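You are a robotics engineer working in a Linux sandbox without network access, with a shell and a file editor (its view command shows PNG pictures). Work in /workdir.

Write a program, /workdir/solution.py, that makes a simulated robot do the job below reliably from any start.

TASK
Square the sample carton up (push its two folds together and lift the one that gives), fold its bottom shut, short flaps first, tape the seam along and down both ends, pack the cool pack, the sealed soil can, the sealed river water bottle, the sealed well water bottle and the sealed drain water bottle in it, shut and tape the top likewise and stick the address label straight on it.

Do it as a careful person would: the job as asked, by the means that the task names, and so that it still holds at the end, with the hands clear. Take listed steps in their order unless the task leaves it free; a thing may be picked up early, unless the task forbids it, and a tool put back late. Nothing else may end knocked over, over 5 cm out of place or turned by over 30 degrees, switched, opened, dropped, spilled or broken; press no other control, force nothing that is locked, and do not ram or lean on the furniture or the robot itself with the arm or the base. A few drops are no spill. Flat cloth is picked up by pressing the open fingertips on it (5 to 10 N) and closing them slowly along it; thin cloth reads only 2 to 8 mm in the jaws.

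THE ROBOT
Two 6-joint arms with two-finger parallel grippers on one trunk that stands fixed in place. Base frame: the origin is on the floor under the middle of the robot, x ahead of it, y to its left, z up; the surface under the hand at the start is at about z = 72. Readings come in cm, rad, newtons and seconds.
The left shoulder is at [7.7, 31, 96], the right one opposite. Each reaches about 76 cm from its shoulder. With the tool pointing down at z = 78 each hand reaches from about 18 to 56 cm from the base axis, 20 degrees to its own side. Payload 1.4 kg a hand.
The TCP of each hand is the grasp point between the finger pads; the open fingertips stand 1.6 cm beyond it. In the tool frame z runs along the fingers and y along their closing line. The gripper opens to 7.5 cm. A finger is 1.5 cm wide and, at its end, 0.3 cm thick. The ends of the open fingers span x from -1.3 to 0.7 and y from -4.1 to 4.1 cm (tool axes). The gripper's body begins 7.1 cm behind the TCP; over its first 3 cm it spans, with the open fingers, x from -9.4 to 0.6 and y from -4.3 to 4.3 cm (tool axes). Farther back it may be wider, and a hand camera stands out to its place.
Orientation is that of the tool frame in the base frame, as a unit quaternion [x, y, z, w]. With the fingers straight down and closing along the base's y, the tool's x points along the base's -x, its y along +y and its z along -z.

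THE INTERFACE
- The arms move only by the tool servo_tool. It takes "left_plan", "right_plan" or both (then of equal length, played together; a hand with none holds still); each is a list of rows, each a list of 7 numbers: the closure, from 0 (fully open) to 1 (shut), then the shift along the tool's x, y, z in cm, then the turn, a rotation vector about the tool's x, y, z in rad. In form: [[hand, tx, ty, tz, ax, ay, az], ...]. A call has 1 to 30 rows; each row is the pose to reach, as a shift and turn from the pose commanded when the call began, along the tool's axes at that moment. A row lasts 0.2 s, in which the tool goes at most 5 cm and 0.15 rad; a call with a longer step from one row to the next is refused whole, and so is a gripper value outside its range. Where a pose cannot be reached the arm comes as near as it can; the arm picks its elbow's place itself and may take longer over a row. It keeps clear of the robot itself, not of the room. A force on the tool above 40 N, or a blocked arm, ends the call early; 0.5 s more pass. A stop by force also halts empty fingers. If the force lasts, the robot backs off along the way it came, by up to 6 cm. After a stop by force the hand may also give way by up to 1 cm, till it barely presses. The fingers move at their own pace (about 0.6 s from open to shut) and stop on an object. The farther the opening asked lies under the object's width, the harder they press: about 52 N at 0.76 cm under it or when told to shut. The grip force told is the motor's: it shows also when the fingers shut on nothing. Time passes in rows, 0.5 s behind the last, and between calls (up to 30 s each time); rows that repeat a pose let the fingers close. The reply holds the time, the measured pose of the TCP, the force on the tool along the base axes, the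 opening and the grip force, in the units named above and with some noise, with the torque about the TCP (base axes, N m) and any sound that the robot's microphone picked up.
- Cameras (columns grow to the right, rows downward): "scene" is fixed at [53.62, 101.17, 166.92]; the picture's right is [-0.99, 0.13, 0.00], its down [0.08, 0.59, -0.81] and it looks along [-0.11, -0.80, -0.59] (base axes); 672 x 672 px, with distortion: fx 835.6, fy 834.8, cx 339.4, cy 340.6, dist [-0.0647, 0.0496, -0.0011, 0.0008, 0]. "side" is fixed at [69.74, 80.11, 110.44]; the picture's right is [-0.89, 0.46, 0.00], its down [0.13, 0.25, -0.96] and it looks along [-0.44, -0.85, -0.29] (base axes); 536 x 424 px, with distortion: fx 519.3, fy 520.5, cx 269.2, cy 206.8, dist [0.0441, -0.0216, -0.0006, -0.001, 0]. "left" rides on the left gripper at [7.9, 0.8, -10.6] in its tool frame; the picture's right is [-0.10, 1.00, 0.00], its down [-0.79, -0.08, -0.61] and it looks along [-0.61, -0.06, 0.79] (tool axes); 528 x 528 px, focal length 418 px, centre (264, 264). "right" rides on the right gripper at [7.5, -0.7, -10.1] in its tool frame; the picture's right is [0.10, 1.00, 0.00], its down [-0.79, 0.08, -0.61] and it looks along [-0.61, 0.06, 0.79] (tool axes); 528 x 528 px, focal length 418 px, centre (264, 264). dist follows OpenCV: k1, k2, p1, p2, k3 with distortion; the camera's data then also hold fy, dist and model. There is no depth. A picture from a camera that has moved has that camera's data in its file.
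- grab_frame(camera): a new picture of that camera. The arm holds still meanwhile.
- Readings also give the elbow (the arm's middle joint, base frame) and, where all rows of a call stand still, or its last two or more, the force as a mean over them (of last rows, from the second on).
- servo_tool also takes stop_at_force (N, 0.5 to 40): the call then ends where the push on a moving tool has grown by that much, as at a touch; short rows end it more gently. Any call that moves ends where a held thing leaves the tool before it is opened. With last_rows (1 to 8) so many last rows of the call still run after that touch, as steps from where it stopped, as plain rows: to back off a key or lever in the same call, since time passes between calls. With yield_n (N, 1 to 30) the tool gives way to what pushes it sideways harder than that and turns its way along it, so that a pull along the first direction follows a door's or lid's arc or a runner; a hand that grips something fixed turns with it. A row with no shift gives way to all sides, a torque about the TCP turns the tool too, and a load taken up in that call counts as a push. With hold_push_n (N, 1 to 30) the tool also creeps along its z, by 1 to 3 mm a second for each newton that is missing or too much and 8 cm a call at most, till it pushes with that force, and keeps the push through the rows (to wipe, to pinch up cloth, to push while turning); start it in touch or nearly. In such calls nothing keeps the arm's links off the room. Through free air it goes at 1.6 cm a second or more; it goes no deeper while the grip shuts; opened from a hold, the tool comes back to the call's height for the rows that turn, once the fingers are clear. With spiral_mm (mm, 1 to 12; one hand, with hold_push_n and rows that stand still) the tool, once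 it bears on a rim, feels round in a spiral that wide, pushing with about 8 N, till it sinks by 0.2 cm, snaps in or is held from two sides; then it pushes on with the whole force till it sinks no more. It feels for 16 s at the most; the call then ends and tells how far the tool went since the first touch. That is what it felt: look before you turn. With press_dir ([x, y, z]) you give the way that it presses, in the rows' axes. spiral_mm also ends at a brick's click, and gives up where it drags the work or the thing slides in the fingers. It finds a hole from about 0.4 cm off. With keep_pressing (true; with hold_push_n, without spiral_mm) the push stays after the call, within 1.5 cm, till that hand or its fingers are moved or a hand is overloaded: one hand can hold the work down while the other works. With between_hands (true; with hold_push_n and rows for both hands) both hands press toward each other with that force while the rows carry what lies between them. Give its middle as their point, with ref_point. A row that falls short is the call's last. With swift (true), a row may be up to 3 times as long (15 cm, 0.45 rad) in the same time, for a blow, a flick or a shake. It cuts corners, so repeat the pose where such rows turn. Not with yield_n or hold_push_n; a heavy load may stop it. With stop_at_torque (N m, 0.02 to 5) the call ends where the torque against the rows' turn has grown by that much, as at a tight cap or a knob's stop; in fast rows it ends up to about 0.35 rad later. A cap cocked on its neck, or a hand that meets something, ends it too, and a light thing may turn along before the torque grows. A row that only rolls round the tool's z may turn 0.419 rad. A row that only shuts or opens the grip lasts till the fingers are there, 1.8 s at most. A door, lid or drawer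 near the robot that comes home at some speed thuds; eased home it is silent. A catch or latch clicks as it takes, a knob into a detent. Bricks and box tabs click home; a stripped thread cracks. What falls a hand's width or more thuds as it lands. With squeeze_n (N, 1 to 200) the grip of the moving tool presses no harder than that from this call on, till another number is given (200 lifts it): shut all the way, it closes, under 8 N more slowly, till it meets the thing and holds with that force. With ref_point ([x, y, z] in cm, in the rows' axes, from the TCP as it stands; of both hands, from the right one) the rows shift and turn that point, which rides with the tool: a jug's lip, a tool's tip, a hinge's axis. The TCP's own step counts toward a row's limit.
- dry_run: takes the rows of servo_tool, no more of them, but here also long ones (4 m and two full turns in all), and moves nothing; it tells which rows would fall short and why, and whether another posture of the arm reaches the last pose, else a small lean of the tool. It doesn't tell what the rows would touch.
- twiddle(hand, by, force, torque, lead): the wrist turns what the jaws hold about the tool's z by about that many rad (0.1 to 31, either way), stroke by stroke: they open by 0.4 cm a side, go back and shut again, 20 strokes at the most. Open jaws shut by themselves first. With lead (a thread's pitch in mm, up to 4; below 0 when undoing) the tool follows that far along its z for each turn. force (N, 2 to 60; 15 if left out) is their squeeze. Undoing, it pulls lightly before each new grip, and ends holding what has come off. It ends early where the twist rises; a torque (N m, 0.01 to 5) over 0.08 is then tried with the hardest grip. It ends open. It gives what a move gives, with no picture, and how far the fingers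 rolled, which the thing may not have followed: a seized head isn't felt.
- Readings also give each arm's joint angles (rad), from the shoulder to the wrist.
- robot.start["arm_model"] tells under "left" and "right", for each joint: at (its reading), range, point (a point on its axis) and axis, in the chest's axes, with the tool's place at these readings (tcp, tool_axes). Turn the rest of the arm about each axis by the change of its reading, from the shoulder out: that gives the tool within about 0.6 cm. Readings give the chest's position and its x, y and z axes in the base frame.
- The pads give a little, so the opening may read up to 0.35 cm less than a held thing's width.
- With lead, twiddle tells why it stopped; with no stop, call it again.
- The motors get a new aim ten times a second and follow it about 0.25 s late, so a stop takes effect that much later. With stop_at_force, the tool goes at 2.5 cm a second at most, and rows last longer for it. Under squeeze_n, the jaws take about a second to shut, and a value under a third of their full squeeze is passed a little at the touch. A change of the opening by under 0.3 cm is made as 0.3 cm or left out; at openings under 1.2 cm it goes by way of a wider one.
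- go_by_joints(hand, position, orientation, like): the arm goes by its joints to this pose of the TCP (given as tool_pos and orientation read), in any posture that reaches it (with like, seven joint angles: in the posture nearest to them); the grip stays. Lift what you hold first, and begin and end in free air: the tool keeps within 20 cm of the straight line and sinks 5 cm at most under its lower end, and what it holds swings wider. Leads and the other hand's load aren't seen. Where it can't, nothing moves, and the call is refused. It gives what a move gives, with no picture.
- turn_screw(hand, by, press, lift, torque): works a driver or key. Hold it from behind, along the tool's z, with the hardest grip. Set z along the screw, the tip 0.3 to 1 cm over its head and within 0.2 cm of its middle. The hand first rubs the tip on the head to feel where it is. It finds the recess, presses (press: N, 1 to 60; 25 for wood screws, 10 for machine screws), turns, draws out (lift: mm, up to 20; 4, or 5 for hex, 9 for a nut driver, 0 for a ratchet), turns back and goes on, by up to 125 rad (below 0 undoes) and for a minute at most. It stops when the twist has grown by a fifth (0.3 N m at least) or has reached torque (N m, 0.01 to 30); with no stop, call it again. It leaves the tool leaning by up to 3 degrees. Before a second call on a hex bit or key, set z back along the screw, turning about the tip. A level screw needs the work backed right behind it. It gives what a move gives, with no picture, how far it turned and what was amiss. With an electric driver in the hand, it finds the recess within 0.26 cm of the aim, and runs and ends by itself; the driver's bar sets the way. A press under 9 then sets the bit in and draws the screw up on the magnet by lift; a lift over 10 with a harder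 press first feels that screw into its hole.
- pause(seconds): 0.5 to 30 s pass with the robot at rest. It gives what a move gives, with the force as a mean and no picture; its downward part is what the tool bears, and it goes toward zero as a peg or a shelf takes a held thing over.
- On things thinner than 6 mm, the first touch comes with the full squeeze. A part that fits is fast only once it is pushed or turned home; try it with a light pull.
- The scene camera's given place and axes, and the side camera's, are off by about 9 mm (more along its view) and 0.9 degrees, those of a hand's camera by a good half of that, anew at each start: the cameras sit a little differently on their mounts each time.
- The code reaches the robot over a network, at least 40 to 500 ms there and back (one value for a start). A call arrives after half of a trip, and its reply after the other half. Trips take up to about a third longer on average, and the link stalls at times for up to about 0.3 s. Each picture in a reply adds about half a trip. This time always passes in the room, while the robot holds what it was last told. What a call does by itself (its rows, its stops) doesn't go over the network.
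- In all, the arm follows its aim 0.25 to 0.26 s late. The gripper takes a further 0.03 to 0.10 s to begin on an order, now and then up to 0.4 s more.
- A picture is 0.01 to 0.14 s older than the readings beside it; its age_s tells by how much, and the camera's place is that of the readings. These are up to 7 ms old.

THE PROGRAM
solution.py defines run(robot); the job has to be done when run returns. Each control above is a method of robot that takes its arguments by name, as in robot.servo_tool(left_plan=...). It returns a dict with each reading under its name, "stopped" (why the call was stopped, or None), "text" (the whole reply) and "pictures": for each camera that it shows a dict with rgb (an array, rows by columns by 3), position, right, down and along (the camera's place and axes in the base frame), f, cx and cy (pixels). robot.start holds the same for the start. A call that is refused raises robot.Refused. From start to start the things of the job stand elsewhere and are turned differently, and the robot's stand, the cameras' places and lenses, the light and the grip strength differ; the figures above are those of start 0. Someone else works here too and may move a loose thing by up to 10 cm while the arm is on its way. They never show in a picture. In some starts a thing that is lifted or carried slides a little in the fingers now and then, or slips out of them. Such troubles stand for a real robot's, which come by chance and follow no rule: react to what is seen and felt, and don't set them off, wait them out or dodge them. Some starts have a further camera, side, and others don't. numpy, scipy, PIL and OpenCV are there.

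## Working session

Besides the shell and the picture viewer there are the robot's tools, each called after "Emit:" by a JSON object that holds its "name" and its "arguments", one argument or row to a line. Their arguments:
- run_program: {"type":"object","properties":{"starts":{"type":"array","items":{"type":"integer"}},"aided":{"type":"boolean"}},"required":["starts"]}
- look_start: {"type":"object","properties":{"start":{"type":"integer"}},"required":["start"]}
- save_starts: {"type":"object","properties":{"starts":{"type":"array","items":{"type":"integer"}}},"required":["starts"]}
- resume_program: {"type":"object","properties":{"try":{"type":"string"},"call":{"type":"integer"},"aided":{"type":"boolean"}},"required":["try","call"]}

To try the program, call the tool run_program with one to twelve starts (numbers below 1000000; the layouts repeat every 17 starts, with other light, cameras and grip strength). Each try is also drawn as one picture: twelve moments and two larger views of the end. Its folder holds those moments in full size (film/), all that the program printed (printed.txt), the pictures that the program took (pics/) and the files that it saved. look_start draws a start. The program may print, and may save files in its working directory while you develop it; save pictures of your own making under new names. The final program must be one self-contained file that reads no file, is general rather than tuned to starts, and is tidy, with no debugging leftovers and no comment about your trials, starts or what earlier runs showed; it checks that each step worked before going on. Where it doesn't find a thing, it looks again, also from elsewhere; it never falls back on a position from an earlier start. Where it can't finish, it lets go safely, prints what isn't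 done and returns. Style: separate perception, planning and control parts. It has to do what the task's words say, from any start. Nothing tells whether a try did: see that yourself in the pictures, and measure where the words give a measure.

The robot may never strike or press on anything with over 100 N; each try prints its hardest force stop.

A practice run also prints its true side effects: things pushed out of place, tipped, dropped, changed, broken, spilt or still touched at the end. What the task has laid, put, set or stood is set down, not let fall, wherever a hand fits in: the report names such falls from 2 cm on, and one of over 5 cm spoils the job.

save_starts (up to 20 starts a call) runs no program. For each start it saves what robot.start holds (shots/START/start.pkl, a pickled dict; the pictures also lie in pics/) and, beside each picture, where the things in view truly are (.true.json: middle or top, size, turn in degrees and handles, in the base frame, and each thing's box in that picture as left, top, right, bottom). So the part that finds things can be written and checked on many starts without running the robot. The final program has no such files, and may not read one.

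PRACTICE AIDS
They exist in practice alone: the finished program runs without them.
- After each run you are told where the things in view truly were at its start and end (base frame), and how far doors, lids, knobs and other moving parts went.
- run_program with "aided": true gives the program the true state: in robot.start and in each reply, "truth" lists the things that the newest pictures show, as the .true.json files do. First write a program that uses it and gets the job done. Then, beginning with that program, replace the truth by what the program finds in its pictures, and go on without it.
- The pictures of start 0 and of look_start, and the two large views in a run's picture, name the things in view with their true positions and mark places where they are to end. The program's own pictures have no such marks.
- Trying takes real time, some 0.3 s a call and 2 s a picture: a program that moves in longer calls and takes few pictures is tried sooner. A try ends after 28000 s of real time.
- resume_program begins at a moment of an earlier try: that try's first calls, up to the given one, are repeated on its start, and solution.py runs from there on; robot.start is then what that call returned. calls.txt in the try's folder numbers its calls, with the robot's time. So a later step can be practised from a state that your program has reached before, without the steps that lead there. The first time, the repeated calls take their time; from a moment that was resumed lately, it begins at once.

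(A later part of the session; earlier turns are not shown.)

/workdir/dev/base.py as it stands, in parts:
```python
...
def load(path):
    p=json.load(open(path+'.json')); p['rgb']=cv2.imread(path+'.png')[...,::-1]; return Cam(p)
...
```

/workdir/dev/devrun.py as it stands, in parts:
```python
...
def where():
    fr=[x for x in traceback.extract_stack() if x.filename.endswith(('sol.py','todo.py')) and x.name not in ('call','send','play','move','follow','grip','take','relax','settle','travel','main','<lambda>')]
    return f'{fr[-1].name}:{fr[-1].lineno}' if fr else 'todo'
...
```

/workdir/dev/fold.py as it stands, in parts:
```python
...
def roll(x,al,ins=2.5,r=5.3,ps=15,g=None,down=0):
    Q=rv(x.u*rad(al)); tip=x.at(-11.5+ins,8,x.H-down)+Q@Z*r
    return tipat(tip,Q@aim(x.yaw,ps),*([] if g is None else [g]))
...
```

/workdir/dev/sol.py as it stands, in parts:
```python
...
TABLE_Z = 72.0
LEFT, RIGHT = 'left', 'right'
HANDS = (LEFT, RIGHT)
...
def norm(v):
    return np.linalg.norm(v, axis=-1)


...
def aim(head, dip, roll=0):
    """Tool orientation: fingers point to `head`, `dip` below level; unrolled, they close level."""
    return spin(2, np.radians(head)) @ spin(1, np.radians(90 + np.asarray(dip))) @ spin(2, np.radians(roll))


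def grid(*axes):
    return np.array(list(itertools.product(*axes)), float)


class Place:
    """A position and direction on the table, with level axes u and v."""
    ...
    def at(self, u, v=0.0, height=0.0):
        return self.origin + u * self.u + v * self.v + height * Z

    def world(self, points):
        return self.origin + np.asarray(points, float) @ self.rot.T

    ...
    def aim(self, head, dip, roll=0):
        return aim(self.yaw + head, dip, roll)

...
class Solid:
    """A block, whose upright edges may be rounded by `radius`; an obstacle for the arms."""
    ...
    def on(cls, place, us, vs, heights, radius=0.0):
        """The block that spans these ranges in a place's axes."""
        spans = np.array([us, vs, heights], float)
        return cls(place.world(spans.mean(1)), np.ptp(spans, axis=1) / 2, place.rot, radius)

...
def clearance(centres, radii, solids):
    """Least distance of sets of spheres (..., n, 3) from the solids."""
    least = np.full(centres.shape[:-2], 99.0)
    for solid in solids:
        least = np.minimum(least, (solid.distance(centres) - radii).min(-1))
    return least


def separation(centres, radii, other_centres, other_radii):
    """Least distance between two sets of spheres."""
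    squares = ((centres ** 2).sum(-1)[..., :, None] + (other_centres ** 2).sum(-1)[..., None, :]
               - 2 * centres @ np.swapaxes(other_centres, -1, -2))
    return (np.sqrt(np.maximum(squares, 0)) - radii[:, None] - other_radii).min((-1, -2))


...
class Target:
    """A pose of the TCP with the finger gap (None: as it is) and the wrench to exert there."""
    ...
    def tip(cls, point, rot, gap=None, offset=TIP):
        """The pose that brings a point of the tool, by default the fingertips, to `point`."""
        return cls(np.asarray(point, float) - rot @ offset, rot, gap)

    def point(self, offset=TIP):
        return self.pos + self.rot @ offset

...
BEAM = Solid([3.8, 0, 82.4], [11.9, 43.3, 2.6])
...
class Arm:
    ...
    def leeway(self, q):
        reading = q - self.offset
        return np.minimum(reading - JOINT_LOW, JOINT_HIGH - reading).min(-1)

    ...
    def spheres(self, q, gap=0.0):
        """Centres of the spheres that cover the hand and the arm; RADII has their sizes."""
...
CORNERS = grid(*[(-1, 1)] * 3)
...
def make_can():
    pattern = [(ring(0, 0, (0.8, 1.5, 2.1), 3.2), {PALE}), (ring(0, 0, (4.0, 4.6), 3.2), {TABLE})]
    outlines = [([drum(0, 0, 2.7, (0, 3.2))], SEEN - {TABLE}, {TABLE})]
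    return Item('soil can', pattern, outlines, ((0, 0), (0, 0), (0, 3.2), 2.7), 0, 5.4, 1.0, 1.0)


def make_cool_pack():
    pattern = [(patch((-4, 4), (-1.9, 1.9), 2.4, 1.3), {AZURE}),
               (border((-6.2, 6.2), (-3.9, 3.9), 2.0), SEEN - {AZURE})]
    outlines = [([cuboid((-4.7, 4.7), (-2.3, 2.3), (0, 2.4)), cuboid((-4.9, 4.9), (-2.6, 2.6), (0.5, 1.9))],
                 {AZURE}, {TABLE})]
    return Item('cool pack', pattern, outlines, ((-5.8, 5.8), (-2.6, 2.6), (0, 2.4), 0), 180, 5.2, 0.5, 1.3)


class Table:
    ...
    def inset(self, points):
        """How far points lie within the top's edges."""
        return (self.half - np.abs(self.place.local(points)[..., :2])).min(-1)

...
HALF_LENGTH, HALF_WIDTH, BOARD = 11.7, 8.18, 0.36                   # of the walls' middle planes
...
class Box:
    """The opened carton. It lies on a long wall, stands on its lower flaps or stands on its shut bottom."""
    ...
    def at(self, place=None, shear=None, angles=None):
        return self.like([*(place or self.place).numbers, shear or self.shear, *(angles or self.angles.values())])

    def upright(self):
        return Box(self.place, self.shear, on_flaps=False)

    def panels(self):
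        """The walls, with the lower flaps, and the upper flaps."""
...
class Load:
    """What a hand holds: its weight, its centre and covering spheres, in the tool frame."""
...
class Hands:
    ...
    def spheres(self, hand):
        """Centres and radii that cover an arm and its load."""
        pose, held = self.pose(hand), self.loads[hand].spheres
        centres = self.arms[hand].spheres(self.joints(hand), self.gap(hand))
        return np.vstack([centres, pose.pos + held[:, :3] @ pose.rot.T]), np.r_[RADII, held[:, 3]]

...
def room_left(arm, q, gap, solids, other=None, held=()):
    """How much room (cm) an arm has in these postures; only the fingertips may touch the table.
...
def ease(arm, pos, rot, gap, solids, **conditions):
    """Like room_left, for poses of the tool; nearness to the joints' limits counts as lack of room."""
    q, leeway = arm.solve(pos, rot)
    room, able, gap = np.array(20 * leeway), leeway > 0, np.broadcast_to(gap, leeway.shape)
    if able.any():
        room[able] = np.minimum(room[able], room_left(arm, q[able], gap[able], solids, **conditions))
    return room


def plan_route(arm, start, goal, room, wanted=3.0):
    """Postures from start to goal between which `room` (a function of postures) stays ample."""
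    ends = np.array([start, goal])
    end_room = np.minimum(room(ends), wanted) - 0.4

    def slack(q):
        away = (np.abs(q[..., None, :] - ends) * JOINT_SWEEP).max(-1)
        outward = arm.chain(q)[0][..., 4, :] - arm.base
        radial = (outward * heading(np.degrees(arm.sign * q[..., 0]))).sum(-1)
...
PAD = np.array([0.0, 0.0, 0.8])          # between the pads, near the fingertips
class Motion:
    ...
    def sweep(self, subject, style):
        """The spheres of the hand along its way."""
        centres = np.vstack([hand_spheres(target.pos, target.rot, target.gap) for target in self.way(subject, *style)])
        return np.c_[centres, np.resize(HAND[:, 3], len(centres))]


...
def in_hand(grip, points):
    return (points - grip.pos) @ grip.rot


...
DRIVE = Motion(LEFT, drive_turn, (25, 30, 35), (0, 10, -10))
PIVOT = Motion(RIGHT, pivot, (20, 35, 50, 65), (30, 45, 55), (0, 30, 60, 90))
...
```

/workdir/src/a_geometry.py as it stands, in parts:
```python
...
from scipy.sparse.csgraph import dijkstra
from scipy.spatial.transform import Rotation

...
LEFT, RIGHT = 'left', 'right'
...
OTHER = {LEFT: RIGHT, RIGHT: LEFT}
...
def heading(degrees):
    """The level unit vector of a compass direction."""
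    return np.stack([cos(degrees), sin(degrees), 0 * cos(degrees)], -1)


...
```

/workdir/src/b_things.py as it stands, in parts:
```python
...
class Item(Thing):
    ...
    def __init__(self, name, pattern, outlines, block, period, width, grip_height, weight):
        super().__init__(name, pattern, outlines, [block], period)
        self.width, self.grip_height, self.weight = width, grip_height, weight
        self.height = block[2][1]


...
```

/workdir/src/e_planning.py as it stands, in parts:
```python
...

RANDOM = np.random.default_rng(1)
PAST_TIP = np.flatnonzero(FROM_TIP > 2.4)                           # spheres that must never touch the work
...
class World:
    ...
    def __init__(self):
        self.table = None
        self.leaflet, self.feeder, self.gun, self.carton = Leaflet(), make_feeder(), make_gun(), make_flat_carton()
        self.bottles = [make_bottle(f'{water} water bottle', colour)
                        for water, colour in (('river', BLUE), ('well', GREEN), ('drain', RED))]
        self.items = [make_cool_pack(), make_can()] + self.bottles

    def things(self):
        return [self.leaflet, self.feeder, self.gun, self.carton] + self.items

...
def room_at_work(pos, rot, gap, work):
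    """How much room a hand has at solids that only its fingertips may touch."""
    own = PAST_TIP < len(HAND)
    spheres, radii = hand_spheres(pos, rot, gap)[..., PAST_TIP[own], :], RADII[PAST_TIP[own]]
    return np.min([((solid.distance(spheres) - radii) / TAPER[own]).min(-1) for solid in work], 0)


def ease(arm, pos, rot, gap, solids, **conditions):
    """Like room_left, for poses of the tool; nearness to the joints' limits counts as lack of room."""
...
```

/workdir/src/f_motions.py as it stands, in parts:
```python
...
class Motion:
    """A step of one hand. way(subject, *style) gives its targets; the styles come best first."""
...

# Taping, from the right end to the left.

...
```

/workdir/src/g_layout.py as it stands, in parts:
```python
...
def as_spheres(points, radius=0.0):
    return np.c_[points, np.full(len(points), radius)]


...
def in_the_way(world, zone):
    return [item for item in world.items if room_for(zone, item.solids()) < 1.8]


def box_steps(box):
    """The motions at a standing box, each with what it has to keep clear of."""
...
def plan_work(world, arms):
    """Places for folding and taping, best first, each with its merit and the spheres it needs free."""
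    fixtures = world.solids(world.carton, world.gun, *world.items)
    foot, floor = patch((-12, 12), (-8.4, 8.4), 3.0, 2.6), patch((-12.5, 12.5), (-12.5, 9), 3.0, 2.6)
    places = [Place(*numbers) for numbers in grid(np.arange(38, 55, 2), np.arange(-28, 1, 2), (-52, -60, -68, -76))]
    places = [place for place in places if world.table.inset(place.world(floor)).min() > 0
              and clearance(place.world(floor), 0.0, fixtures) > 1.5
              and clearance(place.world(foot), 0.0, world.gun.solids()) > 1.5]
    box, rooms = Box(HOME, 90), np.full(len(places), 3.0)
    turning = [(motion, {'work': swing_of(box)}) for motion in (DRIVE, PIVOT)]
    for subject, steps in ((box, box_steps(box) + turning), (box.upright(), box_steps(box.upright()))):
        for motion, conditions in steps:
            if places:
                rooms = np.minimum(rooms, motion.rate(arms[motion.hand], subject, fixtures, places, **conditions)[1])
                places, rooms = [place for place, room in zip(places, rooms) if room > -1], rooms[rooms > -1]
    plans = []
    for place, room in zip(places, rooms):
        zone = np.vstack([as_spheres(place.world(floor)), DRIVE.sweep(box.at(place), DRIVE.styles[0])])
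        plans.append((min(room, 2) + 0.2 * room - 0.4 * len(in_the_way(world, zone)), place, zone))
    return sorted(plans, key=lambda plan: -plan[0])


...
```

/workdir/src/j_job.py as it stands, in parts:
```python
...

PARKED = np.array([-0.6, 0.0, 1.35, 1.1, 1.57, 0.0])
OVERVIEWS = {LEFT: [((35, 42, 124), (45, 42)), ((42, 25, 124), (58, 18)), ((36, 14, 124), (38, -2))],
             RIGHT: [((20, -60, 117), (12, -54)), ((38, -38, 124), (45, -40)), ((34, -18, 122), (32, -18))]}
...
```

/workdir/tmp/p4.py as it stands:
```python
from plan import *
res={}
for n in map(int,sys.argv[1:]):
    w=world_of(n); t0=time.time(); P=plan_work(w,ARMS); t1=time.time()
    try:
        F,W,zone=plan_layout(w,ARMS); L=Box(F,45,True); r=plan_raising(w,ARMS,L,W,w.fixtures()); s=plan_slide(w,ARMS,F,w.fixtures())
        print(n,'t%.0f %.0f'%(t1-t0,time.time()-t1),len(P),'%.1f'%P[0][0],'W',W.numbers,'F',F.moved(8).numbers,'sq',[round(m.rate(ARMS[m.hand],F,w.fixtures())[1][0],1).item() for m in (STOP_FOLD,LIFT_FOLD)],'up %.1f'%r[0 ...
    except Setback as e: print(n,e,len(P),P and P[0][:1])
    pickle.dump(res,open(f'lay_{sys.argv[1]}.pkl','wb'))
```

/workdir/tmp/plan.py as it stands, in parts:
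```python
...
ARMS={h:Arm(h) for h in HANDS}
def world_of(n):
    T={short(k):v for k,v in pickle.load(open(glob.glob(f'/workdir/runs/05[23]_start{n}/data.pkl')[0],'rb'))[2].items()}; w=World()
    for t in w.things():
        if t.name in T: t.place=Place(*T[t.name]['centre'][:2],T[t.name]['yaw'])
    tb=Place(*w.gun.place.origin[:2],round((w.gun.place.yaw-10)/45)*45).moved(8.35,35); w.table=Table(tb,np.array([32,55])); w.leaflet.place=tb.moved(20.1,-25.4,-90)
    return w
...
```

```bash
cd /workdir; cat > src/h_items.py <<'E'


# ---- carrying the items

DIPS = np.array([90, 100, 110, 78, 66, 54, 42])
HEADS = np.arange(0, 360, 15)
GRIP_SLACK = 2.2                         # how much wider than an item the fingers open
SLOTS = {'cool pack': (0, 0, 0), 'soil can': (0, 0, 2.4), 'river water bottle': (-9.2, 0, 0),
         'well water bottle': (9.2, 0, 0), 'drain water bottle': (0, -5.5, 0)}


def at_item(item, foot, head, dip):
    """The open hand at an item whose foot is at this point."""
    return Target.tip(foot + (item.grip_height + PAD[2]) * Z, aim(head, dip), item.width + GRIP_SLACK, PAD)


def item_load(item, grip):
    reach = item.radius - item.width / 2 if item.period else 0
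    points = item.place.world(grid((-reach, 0, reach), (0,), np.linspace(0.3, 0.8, 2) * item.height))
    return Load(item.weight, in_hand(grip, points.mean(0)), as_spheres(in_hand(grip, points), item.width / 2))


def rate_grips(arm, item, feet, heads, solids, work=(), slack=GRIP_SLACK):
    """The room for the hand at an item and over it, for each foot point, heading and dip."""
    rot = aim(np.asarray(heads, float)[:, None], DIPS)
    pos = np.asarray(feet)[:, None, None] + (item.grip_height + PAD[2]) * Z - rot @ PAD
    rot = np.broadcast_to(rot, pos.shape + (3,))
    room = np.full(pos.shape[:-1], 9.0)
    for lift in (0, 9) if not work else (0, 4, 8, 19):
        able = room > -1
        poses = pos[able] + lift * Z, rot[able], item.width + slack
        room[able] = np.minimum(room[able], ease(arm, *poses, solids))
        if work:
            room[able] = np.minimum(room[able], room_at_work(*poses, work))
    return np.minimum(room, 3) - np.abs(DIPS - 90) / 200


def pick_heads(item):
    return item.place.yaw + np.array([0, 180]) if item.period else HEADS


class Carry:
    """How a hand takes an item and sets it down: at the same dip, so that it stays upright."""

    def __init__(self, hand, room, dip, pick_head, foot, set_head):
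        self.hand, self.room, self.dip = hand, room, dip
        self.pick_head, self.foot, self.set_head = pick_head, foot, set_head


def plan_carry(world, arms, item, feet, heads, rate_setting):
    """The best way to bring an item to one of the foot points; rate_setting(hand) is like rate_grips."""
    options = []
    for hand in HANDS:
        picks = rate_grips(arms[hand], item, [item.place.origin], pick_heads(item), world.solids(item))[0]
        if picks.max() > -0.5:
            sets = rate_setting(hand)
            both = np.minimum(picks.max(0), sets) + 0.1 * (picks.max(0) + sets)
            foot, head, dip = np.unravel_index(both.argmax(), both.shape)
            pick_head = pick_heads(item)[picks[:, dip].argmax()]
            options.append(Carry(hand, both.max() / 1.2, DIPS[dip], pick_head, feet[foot], heads[head]))
    return max(options, key=lambda carry: carry.room, default=None)


def free_spots(world, item, zone):
    """Foot points on the table where an item stands well clear of the zone and of all other things."""
    feet = grid(np.arange(18, 70, 2.5), np.arange(-50, 60, 2.5), [TABLE_Z])
    feet = feet[(world.table.inset(feet) > item.radius + 1.5)
                & (clearance(feet[:, None] + Z, item.radius, world.solids(item)) > 2)]
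    post = [Solid.post(0, 0, item.radius, TABLE_Z, TABLE_Z + item.height)]
    return feet[clearance(zone[:, :3] - feet[:, None] * [1, 1, 0], zone[:, 3], post) > 2.2] if len(zone) else feet


def plan_parking(world, arms, item, zone, box):
    """Take an item out of the zone, to where it can be picked up again when the box stands."""
    feet, solids = free_spots(world, item, zone), world.solids(item) + box.solids()
    if not len(feet):
        return None
    detour = norm(feet - item.place.origin)[:, None, None] / 60
    return plan_carry(world, arms, item, feet, HEADS[::2],
                      lambda hand: rate_grips(arms[hand], item, feet, HEADS[::2], solids) - detour)


def rate_packing(world, arms, item, hand):
    """The foot point of an item's slot in the box, the headings there and the room for each."""
    box, (u, v, height) = world.carton, SLOTS[item.name]
    foot = box.place.at(u, v, BOARD * 2 + height)
    heads = box.place.yaw + (np.array([0, 180]) if item.period else HEADS)
    work = box.panels() + [solid for other in world.packed for solid in other.solids()]
    return foot, heads, 1 + rate_grips(arms[hand], item, [foot], heads, world.solids(item, box), work, 1.2)


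def plan_packing(world, arms, item):
    """The next carry for an item: into the box, or else to a spot from which it can be packed."""
    ratings = {hand: rate_packing(world, arms, item, hand) for hand in HANDS}
    foot, heads, _ = ratings[RIGHT]
    direct = plan_carry(world, arms, item, [foot], heads, lambda hand: ratings[hand][2])
    if direct and direct.room > min(1.2, max(rating[2].max() for rating in ratings.values()) - 0.2):
        return direct, True
    feet = free_spots(world, item, np.zeros((0, 4)))
    feet = feet[norm(feet - world.carton.place.origin) < 34]
    rooms = {hand: rate_grips(arms[hand], item, feet, HEADS, world.solids(item)) for hand in HANDS}
    onward = np.max([np.minimum(rooms[hand], ratings[hand][2].max((0, 1))) + 0.3 * np.minimum(rooms[hand], 2) - 0.6
                     for hand in HANDS], (0, 3))
    onward = np.maximum(onward, np.roll(onward, len(HEADS) // 2, 1)) if item.period else onward.max(1, keepdims=True)
    relay = plan_carry(world, arms, item, feet, HEADS,
                       lambda hand: np.minimum(rooms[hand], onward[..., None]) + 0.1 * (rooms[hand] - 3))
    if direct and (not relay or direct.room > relay.room - 0.2):
        return direct, True
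    return relay, False

E
python3 - <<'E'
p='/workdir/src/e_planning.py'; s=open(p).read()
s=s.replace("""        self.items = [make_cool_pack(), make_can()] + self.bottles
""","""        self.items, self.packed = [make_cool_pack(), make_can()] + self.bottles, []
""")
open(p,'w').write(s)
p='/workdir/src/g_layout.py'; s=open(p).read()
s=s.replace("""        zone = np.vstack([as_spheres(place.world(floor)), DRIVE.sweep(box.at(place), DRIVE.styles[0])])
""","""        zone = np.vstack([as_spheres(place.world(floor)), DRIVE.sweep(box.at(place), DRIVE.styles[0]),
                          PIVOT.sweep(box.at(place), (50, 45, 30))])
""")
open(p,'w').write(s)
E
dev/build; cd tmp; cat > p8.py <<'E'
from plan import *
LAY={**pickle.load(open('lay_0.pkl','rb')),**pickle.load(open('lay_9.pkl','rb'))}
d=lambda c:'None' if c is None else f'{c.hand[0]} r{c.room:.1f} dip{c.dip} {c.pick_head:.0f}>{c.set_head:.0f} {c.foot[:2]}'
for n in map(int,sys.argv[1:]):
    w=world_of(n); F,W,zone=LAY[n]; box=Box(W,90).upright(); t0=time.time(); print(n,W.numbers)
    while in_the_way(w,zone):
        P=[(plan_parking(w,ARMS,i,zone,box),i) for i in in_the_way(w,zone)]; P=[p for p in P if p[0]]
        if not P: print('  no parking'); break
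        c,i=max(P,key=lambda p:p[0].room); print('  park',i.name[:5],d(c)); i.place=Place(*c.foot[:2],i.place.yaw+c.set_head-c.pick_head)
    w.carton=box
    for i in list(w.items):
        out=''
        for k in range(3):
            c,done=plan_packing(w,ARMS,i); out+=' | '+d(c)
            if c is None: break
            i.place=Place(*c.foot[:2],i.place.yaw+c.set_head-c.pick_head)
            if done: i.place.origin[2]=c.foot[2]; w.packed.append(i); w.items.remove(i); break
        print('  pack',i.name[:5],out)
    print('  t%.0f'%(time.time()-t0))
E
(python3 p8.py 0 1 6 > a.txt 2>&1 &); python3 p8.py 7 11 > b.txt 2>&1; sleep 8; cat a.txt b.txt
```

```text
0 [ 42. -10. -76.]
  no parking
  pack cool   | None
  pack soil   | l r1.0 dip54 345>285 [ 28.  -27.5] | r r2.2 dip90 270>-76 [ 42. -10.]
  pack river  | l r2.7 dip42 0>255 [ 25.5 -30. ] | r r2.9 dip110 285>-76 [39.8 -1.1]
  pack well   | l r1.1 dip110 75>30 [ 20.5 -20. ] | r r1.5 dip90 0>119 [ 44.2 -18.9]
  pack drain  | l r1.7 dip42 300>255 [ 25.5 -30. ] | r r1.7 dip90 300>-1 [ 36.7 -11.3]
  t9
1 [ 38. -16. -76.]
  park river l r2.8 dip90 0>0 [40.5 20. ]
  park drain r r2.6 dip54 30>60 [ 60.5 -10. ]
  park well  l r2.5 dip90 0>30 [45.5 25. ]
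  park cool  l r-2.5 dip42 232>330 [68.  -2.5]
  pack cool   | None
  pack soil   | l r1.6 dip78 270>45 [30.5  7.5] | r r2.2 dip90 0>-76 [ 38. -16.]
  pack river  | l r3.0 dip90 240>15 [23.   2.5] | r r3.0 dip100 15>-76 [35.8 -7.1]
  pack well   | l r3.0 dip90 0>15 [23.   2.5] | r r3.0 dip100 15>104 [ 40.2 -24.9]
  pack drain  | r r2.6 dip54 60>45 [ 28. -40.] | r r2.6 dip90 15>14 [ 32.7 -17.3]
  t11
6 [ 44. -12. -68.]
  park cool  r r0.4 dip42 96>0 [ 68.  -32.5]
  pack cool   | r r2.2 dip54 0>300 [ 35.5 -37.5] | r r2.3 dip90 300>-68 [ 44. -12.]
  pack soil   | l r2.1 dip54 0>270 [ 28. -25.] | r r2.2 dip90 270>-68 [ 44. -12.]
  pack river  | l r2.7 dip42 300>255 [ 25.5 -30. ] | r r2.8 dip110 315>-68 [40.6 -3.5]
  pack well   | None
  pack drain  | None
  t8
7 [ 46.  -6. -68.]
  park well  l r3.0 dip90 0>0 [45.5 35. ]
  park river l r2.7 dip54 0>0 [65.5 20. ]
  pack cool   | l r2.1 dip78 -28>315 [30.5 15. ] | r r2.1 dip90 315>-68 [46. -6.]
  pack soil   | l r1.2 dip90 105>60 [28. 10.] | r r1.2 dip66 90>22 [46. -6.]
  pack river  | l r0.9 dip54 0>240 [ 25.5 -22.5] | r r0.9 dip110 285>277 [42.6  2.5]
  pack well   | l r0.8 dip42 0>-68 [ 49.4 -14.5]
  pack drain  | l r0.9 dip66 15>270 [ 28. -20.] | r r0.9 dip78 45>22 [40.9 -8.1]
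  t9
11 [ 40. -20. -76.]
  park well  l r2.9 dip90 0>0 [40.5 20. ]
  park river l r2.8 dip90 0>300 [45.5 15. ]
  park drain r r2.5 dip42 0>30 [65.5 -7.5]
  park cool  r r1.9 dip54 36>0 [ 68.  -22.5]
  pack cool   | r r2.2 dip54 0>60 [30.5  2.5] | r r2.3 dip90 60>104 [ 40. -20.]
  pack soil   | l r2.1 dip90 45>45 [28.  0.] | r r2.2 dip90 45>-76 [ 40. -20.]
  pack river  | l r3.0 dip90 285>15 [23.  -2.5] | r r3.0 dip100 15>-76 [ 37.8 -11.1]
  pack well   | l r3.0 dip90 0>15 [23.  -2.5] | r r3.0 dip100 15>104 [ 42.2 -28.9]
  pack drain  | r r2.6 dip42 30>150 [25.5  5. ] | r r2.7 dip90 0>14 [ 34.7 -21.3]
  t13
```

```bash
cd /workdir; cat > src/h_items.py <<'E'


# ---- carrying the items

DIPS = np.array([90, 100, 110, 78, 66, 54, 42, 30])
HEADS = np.arange(0, 360, 15)
GRIP_SLACK = 2.2                         # how much wider than an item the fingers open
SLOTS = {'cool pack': (0, 0, 0), 'soil can': (0, 0, 2.4), 'river water bottle': (-9.2, 0, 0),
         'well water bottle': (9.2, 0, 0), 'drain water bottle': (0, -5.5, 0)}


def at_item(item, foot, head, dip):
    """The open hand at an item, over this point of its foot."""
    return Target.tip(foot + (item.grip_height + PAD[2]) * Z, aim(head, dip), item.width + GRIP_SLACK, PAD)


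def item_load(item, grip):
    points = item.place.world(grid((-item.reach, 0, item.reach), (0,), np.linspace(0.3, 0.8, 2) * item.height))
    return Load(item.weight, in_hand(grip, points.mean(0)), as_spheres(in_hand(grip, points), item.width / 2))


def rate_grips(arms, hand, item, feet, heads, solids, work=(), able=True):
    """The room for a hand at an item and over it, for each foot point, heading and dip."""
    rot = aim(np.asarray(heads, float)[:, None], DIPS)
    pos = np.asarray(feet)[:, None, None] + (item.grip_height + PAD[2]) * Z - rot @ PAD
    rot, room = np.broadcast_to(rot, pos.shape + (3,)), np.where(able, 3.0, -9.0) + 0 * pos[..., 0]
    other = arms[OTHER[hand]].spheres(PARKED, FULL_GAP), RADII + 2
    for lift in (0, 4, 8, 19) if work else (0, 9):
        able = room > -1
        poses = pos[able] + lift * Z, rot[able], item.width + (1.2 if work else GRIP_SLACK)
        room[able] = np.minimum(room[able], ease(arms[hand], *poses, solids, other=other))
        if work:
            room[able] = np.minimum(room[able], 1 + room_at_work(*poses, work))
    return room - np.abs(DIPS - 90) / 120


class Carry:
    """How a hand takes an item and sets it down: at the same dip, so that the item stays upright."""

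    def __init__(self, hand, room, dip, shift, pick_head, foot, set_head):
        self.hand, self.room, self.dip, self.shift = hand, room, dip, shift
        self.pick_head, self.foot, self.set_head = pick_head, foot, set_head

    def pick(self, item):
        return at_item(item, item.place.origin + self.shift * heading(self.pick_head), self.pick_head, self.dip)

    def setting(self, item):
        return at_item(item, self.foot + self.shift * heading(self.set_head), self.set_head, self.dip)


def plan_carry(world, arms, item, feet, heads, rate_setting, centred=False):
    """The best way to bring an item to one of the foot points; rate_setting(hand) is like rate_grips."""
    options = []
    takes = grid((0,) if centred else (0, -item.reach), item.place.yaw + np.array([0, 180])) if item.period else grid(
        (0,), HEADS)
    for hand in HANDS:
        picks = np.array([rate_grips(arms, hand, item, [item.place.origin + shift * heading(head)], [head],
                                     world.solids(item))[0, 0] + shift / 8 for shift, head in takes])
        if picks.max() > -0.5:
            sets = rate_setting(hand)
            both = np.minimum(picks.max(0), sets) + 0.1 * (picks.max(0) + sets)
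            foot, head, dip = np.unravel_index(both.argmax(), both.shape)
            options.append(Carry(hand, both.max() / 1.2, DIPS[dip], *takes[picks[:, dip].argmax()], feet[foot],
                                 heads[head]))
    return max(options, key=lambda carry: carry.room, default=None)


def free_spots(world, item, zone):
    """Foot points on the table, and for each the HEADS at which the item is clear of zone and things."""
    feet = grid(np.arange(18, 72, 2), np.arange(-50, 60, 2), [TABLE_Z])
    feet, radius = feet[world.table.inset(feet) > 3], item.width / 2 + 0.4
    low = zone[zone[:, 2] - zone[:, 3] < TABLE_Z + item.height + 1.5]
    points = feet[:, None, None] + heading(HEADS)[:, None] * np.unique([-item.reach, 0, item.reach])[:, None]
    free = (world.table.inset(points).min(-1) > radius + 1) & (clearance(points + Z, radius, world.solids(item)) > 2)
    if len(low):
        free[free] = KDTree(low[:, :2]).query(points[free][..., :2])[0].min(-1) > radius + 3
    return feet[free.any(1)], free[free.any(1), :, None]


def plan_parking(world, arms, item, zone, box):
    """Take an item out of the zone, to where it can be picked up again when the box stands."""
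    (feet, free), solids = free_spots(world, item, zone), world.solids(item) + box.solids()
    if not len(feet):
        return None
    detour = (norm(feet - item.place.origin) + norm(feet - box.place.at(-20, -15)))[:, None, None] / 90
    return plan_carry(world, arms, item, feet, HEADS,
                      lambda hand: rate_grips(arms, hand, item, feet, HEADS, solids, able=free) - detour)


def rate_packing(world, arms, item):
    """The foot point of an item's slot in the box, the headings there and each hand's room for them."""
    box, (u, v, height) = world.carton, SLOTS[item.name]
    foot = box.place.at(u, v, BOARD * 2 + height)
    heads = box.place.yaw + (np.array([0, 180]) if item.period else HEADS)
    work = box.panels() + [solid for other in world.packed for solid in other.solids()]
    return foot, heads, {hand: rate_grips(arms, hand, item, [foot], heads, world.solids(item, box, *world.packed), work)
                         for hand in HANDS}


def plan_packing(world, arms, item):
    """The next carry for an item, and whether it ends in the box or at a spot on the way there."""
    foot, heads, ratings = rate_packing(world, arms, item)
    best = max(rating.max() for rating in ratings.values())
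    direct = plan_carry(world, arms, item, [foot], heads, ratings.get, centred=True)
    if direct and direct.room > min(1.5, best - 0.2):
        return direct, True
    feet, free = free_spots(world, item, np.zeros((0, 4)))
    rooms = {hand: rate_grips(arms, hand, item, feet, HEADS, world.solids(item), able=free) for hand in HANDS}
    onward = np.max([np.minimum(rooms[hand], ratings[hand].max((0, 1)) + 3 - best) for hand in HANDS], (0, 3))
    onward = np.maximum(onward, np.minimum(rooms[LEFT][..., 0], 1))
    onward = np.maximum(onward, np.roll(onward, len(HEADS) // 2, 1)) if item.period else onward.max(1, keepdims=True)
    detour = norm(feet - world.carton.place.at(-20, -15))[:, None, None] / 60
    relay = plan_carry(world, arms, item, feet, HEADS, lambda hand: np.minimum(rooms[hand], onward[..., None]) - detour)
    if direct and (not relay or direct.room > relay.room - 0.2):
        return direct, True
    return relay, False

E
python3 - <<'E'
def sub(p,a,b):
    p='/workdir/src/'+p; s=open(p).read(); assert a in s,(p,a); open(p,'w').write(s.replace(a,b))
sub('b_things.py',"        self.height = block[2][1]\n","        self.height, self.reach = block[2][1], max(0, block[0][1] - width / 2)\n")
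sub('a_geometry.py',"from scipy.spatial.transform","from scipy.spatial import KDTree\nfrom scipy.spatial.transform")
sub('j_job.py',"PARKED = np.array([-0.6, 0.0, 1.35, 1.1, 1.57, 0.0])\n","")
sub('e_planning.py',"RANDOM = np","PARKED = np.array([-0.6, 0.0, 1.35, 1.1, 1.57, 0.0])\nRANDOM = np")
sub('f_motions.py',"# Taping, from",'''

def reach_in(box):
    """The farthest poses for packing."""
    return [Target.tip(box.place.at(u, 0, height + lift), box.place.aim(0, dip), 5)
            for u, height, dip in ((0, 1, 90), (-9.2, 6.8, 100)) for lift in (0, 19)]


REACH_IN = Motion(RIGHT, reach_in)

# Taping, from''')
sub('g_layout.py',"""    for subject, steps in ((box, box_steps(box) + turning), (box.upright(), box_steps(box.upright()))):""","""    for subject, steps in ((box.upright(), [(REACH_IN, {})] + box_steps(box.upright())), (box, box_steps(box) + turning)):""")
E
dev/build; cd tmp; sed -i "s/dip{c.dip} /dip{c.dip} s{c.shift:.0f} /; s/c,i=max(P,key=lambda p:p\[0\].room)/c,i=max(P,key=lambda p:p[0].room+p[1].reach*(p[0].room>0.5))/" p8.py
(python3 p4.py 0 1 2 3 4 5 6 7 8 > a.txt 2>&1 &); python3 p4.py 9 10 11 12 13 14 15 16 > b.txt 2>&1; sleep 15; cat a.txt b.txt | cut -c1-150
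```

```text
0 t2 14 110 2.6 W [ 40. -14. -76.] F [ 43. -16. -57.] sq [3.6, 1.1] up 1.4 ('right', (35, 25, 90)) -76.0 slide ('right', (8, 0, 45, 80)) ['cool ']
1 t1 4 52 0.6 W [ 38. -16. -76.] F [ 38.5 -14.  -57. ] sq [0.7, 0.7] up 1.2 ('right', (48, 25, 90)) -76.0 slide ('left', (2, 7, 45, 60)) ['cool ', 'ri
2 t2 21 88 2.4 W [ 40. -18. -76.] F [  38.5  -20.  -111. ] sq [3.1, 1.7] up 1.9 ('right', (60, -25, -90)) -76.0 slide ('left', (8, 0, 45, 60)) ['cool 
3 t1 12 26 2.4 W [ 40. -18. -76.] F [  40.   -2. -111.] sq [4.2, 3.1] up 1.4 ('right', (60, 0, -90)) -76.0 slide ('left', (-4, 0, 0, 60)) ['cool ', 's
4 t2 22 115 2.6 W [ 40. -14. -76.] F [  43.  -14. -105.] sq [3.1, 3.1] up 3.0 ('right', (48, -25, -90)) -76.0 slide ('left', (8, 0, 45, 60)) ['cool ',
5 t2 11 115 2.0 W [ 40. -18. -76.] F [ 41.5 -12.  -63. ] sq [3.1, 1.3] up 1.4 ('right', (35, 25, 90)) -76.0 slide ('right', (8, 7, 45, 60)) ['cool ', 
6 t2 20 87 2.6 W [ 40. -16. -76.] F [  41.5  -14.  -111. ] sq [3.1, 3.1] up 3.0 ('right', (60, 0, -90)) -76.0 slide ('right', (8, 0, 90, 80)) ['cool '
7 t0 26 18 2.4 W [ 40.  -8. -76.] F [  41.5    6.  -123. ] sq [2.9, 2.1] up 0.8 ('left', (60, -25, 90)) -106.0 slide ('left', (8, 0, 0, 80)) ['river',
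8 t2 25 110 2.0 W [ 40. -18. -76.] F [ 41.5 -14.  -75. ] sq [3.1, 2.5] up 1.4 ('right', (60, 25, 90)) -76.0 slide ('left', (8, 0, 45, 60)) ['cool ', '
9 t1 31 25 2.5 W [ 42. -14. -76.] F [  40.   -2. -111.] sq [3.1, 2.2] up 2.2 ('right', (60, 0, -90)) -106.0 slide ('left', (8, 0, 0, 80)) ['well ']
10 t1 27 57 2.5 W [ 40. -10. -76.] F [  40.   -2. -105.] sq [3.1, 3.1] up 1.7 ('right', (60, 0, -90)) -76.0 slide ('left', (8, 0, 45, 80)) ['cool ', '
11 t2 13 106 1.6 W [ 40. -20. -76.] F [ 40. -16. -63.] sq [2.9, 1.3] up 1.2 ('right', (48, 25, 90)) -76.0 slide ('left', (2, 7, 45, 60)) ['cool ', 'ri
12 t1 19 57 2.5 W [ 40. -10. -76.] F [ 43.  -2. -93.] sq [3.1, 3.1] up 3.0 ('right', (60, 0, -90)) -76.0 slide ('left', (8, 0, 0, 80)) ['cool ', 'well
13 t1 29 92 2.2 W [ 40. -14. -76.] F [ 41.5 -12.  -93. ] sq [3.1, 2.2] up 1.4 ('right', (60, 0, -90)) -76.0 slide ('left', (8, 7, 45, 60)) ['cool ', '
14 t1 15 87 2.6 W [ 40. -16. -76.] F [  40.  -18. -111.] sq [3.1, 3.1] up 2.3 ('right', (60, 0, -90)) -76.0 slide ('left', (8, 0, 45, 60)) ['cool ']
15 t1 41 58 2.4 W [ 42. -12. -76.] F [ 43. -20. -87.] sq [3.1, 3.1] up 3.0 ('right', (60, 0, 90)) -76.0 slide ('right', (8, 0, 0, 80)) ['cool ']
16 t1 9 23 2.2 W [ 40. -16. -76.] F [ 38.5 -22.  -75. ] sq [3.1, 0.4] up 1.1 ('right', (60, 25, 90)) -76.0 slide ('right', (2, 0, 90, 80)) ['cool ']
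```

```bash
cd /workdir/tmp; (python3 p8.py 0 1 2 3 4 5 6 7 8 > a.txt 2>&1 &); python3 p8.py 9 10 11 12 13 14 15 16 > b.txt 2>&1; sleep 25; cat a.txt b.txt | python3 -c "
import sys,re
for l in sys.stdin:
    r=[float(x) for x in re.findall(r' r(-?\d\.\d)',l)]
    if not l.startswith('  ') or 'None' in l or 'no ' in l or 'Err' in l or (r and min(r)<1.3) or l.count('|')>2: print(l,end='')
"
```

```text
bash:  7540 Killed                     python3 p8.py 9 10 11 12 13 14 15 16 > b.txt 2>&1
```

```bash
cd /workdir; pkill -f p8.py; cat > dev/ed.py <<'E'
import glob
def sub(p,a,b,n=1):
    p=glob.glob(f'/workdir/src/{p}*.py')[0] if '/' not in p else p; s=open(p).read(); assert a in s,(p,a); assert n==0 or s.count(a)==n,(p,a,s.count(a)); open(p,'w').write(s.replace(a,b))
def between(p,a,b,new):
    p=glob.glob(f'/workdir/src/{p}*.py')[0] if '/' not in p else p; s=open(p).read(); i=s.index(a); j=s.index(b,i+1) if b else len(s); open(p,'w').write(s[:i]+new+s[j:])
E
cd dev; python3 - <<'E'
from ed import *
between('e_',"    room, able, gap = np.array(20","def plan_route",'''    room, gap = np.array(20 * leeway), np.broadcast_to(gap, leeway.shape).ravel()
    able = np.flatnonzero(leeway > 0)
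    for batch in np.array_split(able, 1 + len(able) // 800) if len(able) else ():
        room.flat[batch] = np.minimum(room.flat[batch],
                                      room_left(arm, q.reshape(-1, 6)[batch], gap[batch], solids, **conditions))
    return room


''')
sub('h_','''def free_spots(world, item, zone):
    """Foot points on the table, and for each the HEADS at which the item is clear of zone and things."""''','''def free_spots(world, item, zone, near):
    """Foot points on the table, with the HEADS at which the item is clear of zone and things there."""''')
sub('h_',"    return feet[free.any(1)], free[free.any(1), :, None]\n","""    order = [index for index in norm(feet - near).argsort() if free[index].any()]
    order = order[:120:2] + order[120::6]
    return feet[order], free[order, :, None]
""")
sub('h_',"free_spots(world, item, zone), world","free_spots(world, item, zone, item.place.origin), world")
sub('h_',"free_spots(world, item, np.zeros((0, 4)))","free_spots(world, item, np.zeros((0, 4)), world.carton.place.at(-10, -15))")
sub('h_',"""    other = arms[OTHER[hand]].spheres(PARKED, FULL_GAP), RADII + 2
""","""    other = arms[OTHER[hand]].spheres(PARKED, FULL_GAP)[::4], RADII[::4] + 4
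""")
E
./build; cd ../tmp;  (python3 -u p8.py 0 1 2 3 4 5 6 7 8 > a.txt 2>&1 &); python3 -u p8.py 9 10 11 12 13 14 15 16 > b.txt 2>&1; sleep 25; cat > flt.py <<'E'
import sys,re
for l in sys.stdin:
    r=[float(x) for x in re.findall(r' r(-?\d\.\d)',l)]
    if not l.startswith('  ') or 'None' in l or 'no ' in l or 'Err' in l or (r and min(r)<1.0) or l.count('|')>2: print(l,end='')
E
cat a.txt b.txt | python3 flt.py; grep '  t' a.txt | tr '\n' ' '
```

```text
0 [ 40. -14. -76.]
1 [ 38. -16. -76.]
  park cool  r r-0.2 dip42 s-3 52>345 [ 68. -20.]
  pack cool   | r r1.2 dip42 s0 345>330 [34.  4.] | r r2.5 dip100 s0 510>165 [32.  6.] | r r2.3 dip90 s0 165>104 [ 38. -16.]
2 [ 40. -18. -76.]
9 [ 42. -14. -76.]
10 [ 40. -10. -76.]
  park cool  l r-2.2 dip42 s0 284>30 [66. 12.]
  pack drain  | None
11 [ 40. -20. -76.]
  park cool  r r0.9 dip54 s-3 36>30 [ 66. -14.]
12 [ 40. -10. -76.]
  park cool  l r-5.6 dip30 s0 -45>300 [ 66. -12.]
  pack cool   | None
13 [ 40. -14. -76.]
  pack soil   | None
14 [ 40. -16. -76.]
  park cool  r r0.4 dip42 s-3 -14>285 [ 60. -32.]
  pack soil   | l r-0.3 dip42 s0 315>269 [ 40. -16.]
15 [ 42. -12. -76.]
16 [ 40. -16. -76.]
  pack soil   | l r1.1 dip54 s0 315>300 [40.  4.] | r r2.3 dip110 s0 150>270 [ 28. -34.] | r r2.2 dip90 s0 270>-76 [ 40. -16.]
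  t4   t7 
```

```bash
cd /workdir/tmp; sleep 30; cat a.txt | python3 flt.py; ps aux | grep p8 | head -3; tail -3 a.txt
```

```text
0 [ 40. -14. -76.]
1 [ 38. -16. -76.]
  park cool  r r-0.2 dip42 s-3 52>345 [ 68. -20.]
  pack cool   | r r1.2 dip42 s0 345>330 [34.  4.] | r r2.5 dip100 s0 510>165 [32.  6.] | r r2.3 dip90 s0 165>104 [ 38. -16.]
2 [ 40. -18. -76.]
agent     7704  0.0  0.0   4320  2660 ?        S    11:13   0:00 grep p8
  park river l r2.3 dip54 s0 315>315 [60.  6.]
  park river l r2.3 dip54 s0 315>315 [60.  6.]
  park river l r2.3 dip54 s0 315>315 [60.  6.]
```

```bash
cd /workdir/dev; pkill -f p8.py; python3 - <<'E'
from ed import *
between('h_',"    if len(low):","    order = [index","""    for index in np.flatnonzero(free.any(1)) if len(low) else ():
        free[index] &= separation(points[index] * [1, 1, 0], np.full(points.shape[2], radius), low[:, :3] * [1, 1, 0],
                                  low[:, 3]) > 2
""")
sub('a_',"from scipy.spatial import KDTree\n","")
E
./build; cd ../tmp; cat > p9.py <<'E'
from plan import *
LAY={**pickle.load(open('lay_0.pkl','rb')),**pickle.load(open('lay_9.pkl','rb'))}
S=5; tiles=[]
for n in map(int,sys.argv[1:]):
    w=world_of(n); F,W,zone=LAY[n]; it=w.items[0]; im=np.full((500,600,3),255,np.uint8); px=lambda p:(int((60-p[1])*S),int((95-p[0])*S))
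    for z in zone[zone[:,2]-zone[:,3]<76]: cv2.circle(im,px(z),max(2,int(z[3]*S)),(200,220,255),-1)
    for s in w.solids()[3:]+[BEAM,Solid.on(w.table.place,(-32,32),(-55,55),(0,1))]:
        c=s.centre+(CORNERS*s.half)@s.rot.T
        if s.radius: cv2.circle(im,px(s.centre),int(s.radius*S),(0,0,0),1)
        else: cv2.polylines(im,[cv2.convexHull(np.int32([px(p) for p in c]))],True,(0,0,0))
    feet,free=free_spots(w,it,zone,it.place.origin)
    for p in feet: cv2.circle(im,px(p),2,(0,150,0),-1)
    cv2.putText(im,str(n),(5,25),0,.8,(0,0,0),2); tiles.append(im)
    for h in HANDS:
        for sh in (0,-it.reach):
            for hd in it.place.yaw+np.array([0,180]):
                r=rate_grips(ARMS,h,it,[it.place.origin+sh*heading(hd)],[hd],w.solids(it))[0,0]
                if r.max()>-1: print(n,h,sh,hd,r)
cv2.imwrite('z.png',np.vstack([np.hstack(tiles[i:i+2]) for i in range(0,len(tiles),2)]))
E
rm z.png; python3 p9.py 1 10 12 14
```

```text
1 left 0 232.0 [-1.5 -0.8 -1.4 -1.8 -1.5 -1.5 -0.6 -5.1]
1 left -3.1999999999999997 52.0 [-1.8 -1.5 -2.  -1.4 -0.9 -0.4 -0.3 -1.5]
1 left -3.1999999999999997 232.0 [-1.9 -1.5 -1.9 -1.5 -1.1 -0.8 -2.4 -6.8]
1 right -3.1999999999999997 52.0 [ -1.8  -7.1 -15.2  -1.4  -0.9  -0.4  -0.3  -3. ]
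10 left 0 104.0 [ -0.4   0.2  -1.   -2.3  -8.6 -15.4 -22.4 -29.3]
10 left 0 284.0 [ -6.2 -11.5 -16.9  -2.8   0.3  -0.8  -0.9  -1.8]
10 left -3.1999999999999997 104.0 [ -1.4  -0.7  -0.2  -6.  -12.6 -19.7 -26.9 -33.9]
10 left -3.1999999999999997 284.0 [ -2.5  -7.5 -12.7   0.4   1.    1.   -1.5  -1.8]
12 left 0 -45.0 [ -9.1 -17.3 -25.1  -1.6   0.5  -1.8  -2.5  -2.7]
12 left -3.1999999999999997 -45.0 [ -2.9 -11.1 -18.9   0.   -0.1  -2.2  -1.8  -1.8]
14 left 0 -14.0 [ -2.7  -8.8 -16.8   1.5   2.8   2.7   0.9  -1.8]
14 left -3.1999999999999997 -14.0 [  2.2  -2.5 -10.5   2.1   1.9   1.6   1.3  -1.8]
14 right -3.1999999999999997 -14.0 [-17.2 -22.3 -27.5 -11.6  -6.5  -1.8   0.9  -1.8]
```

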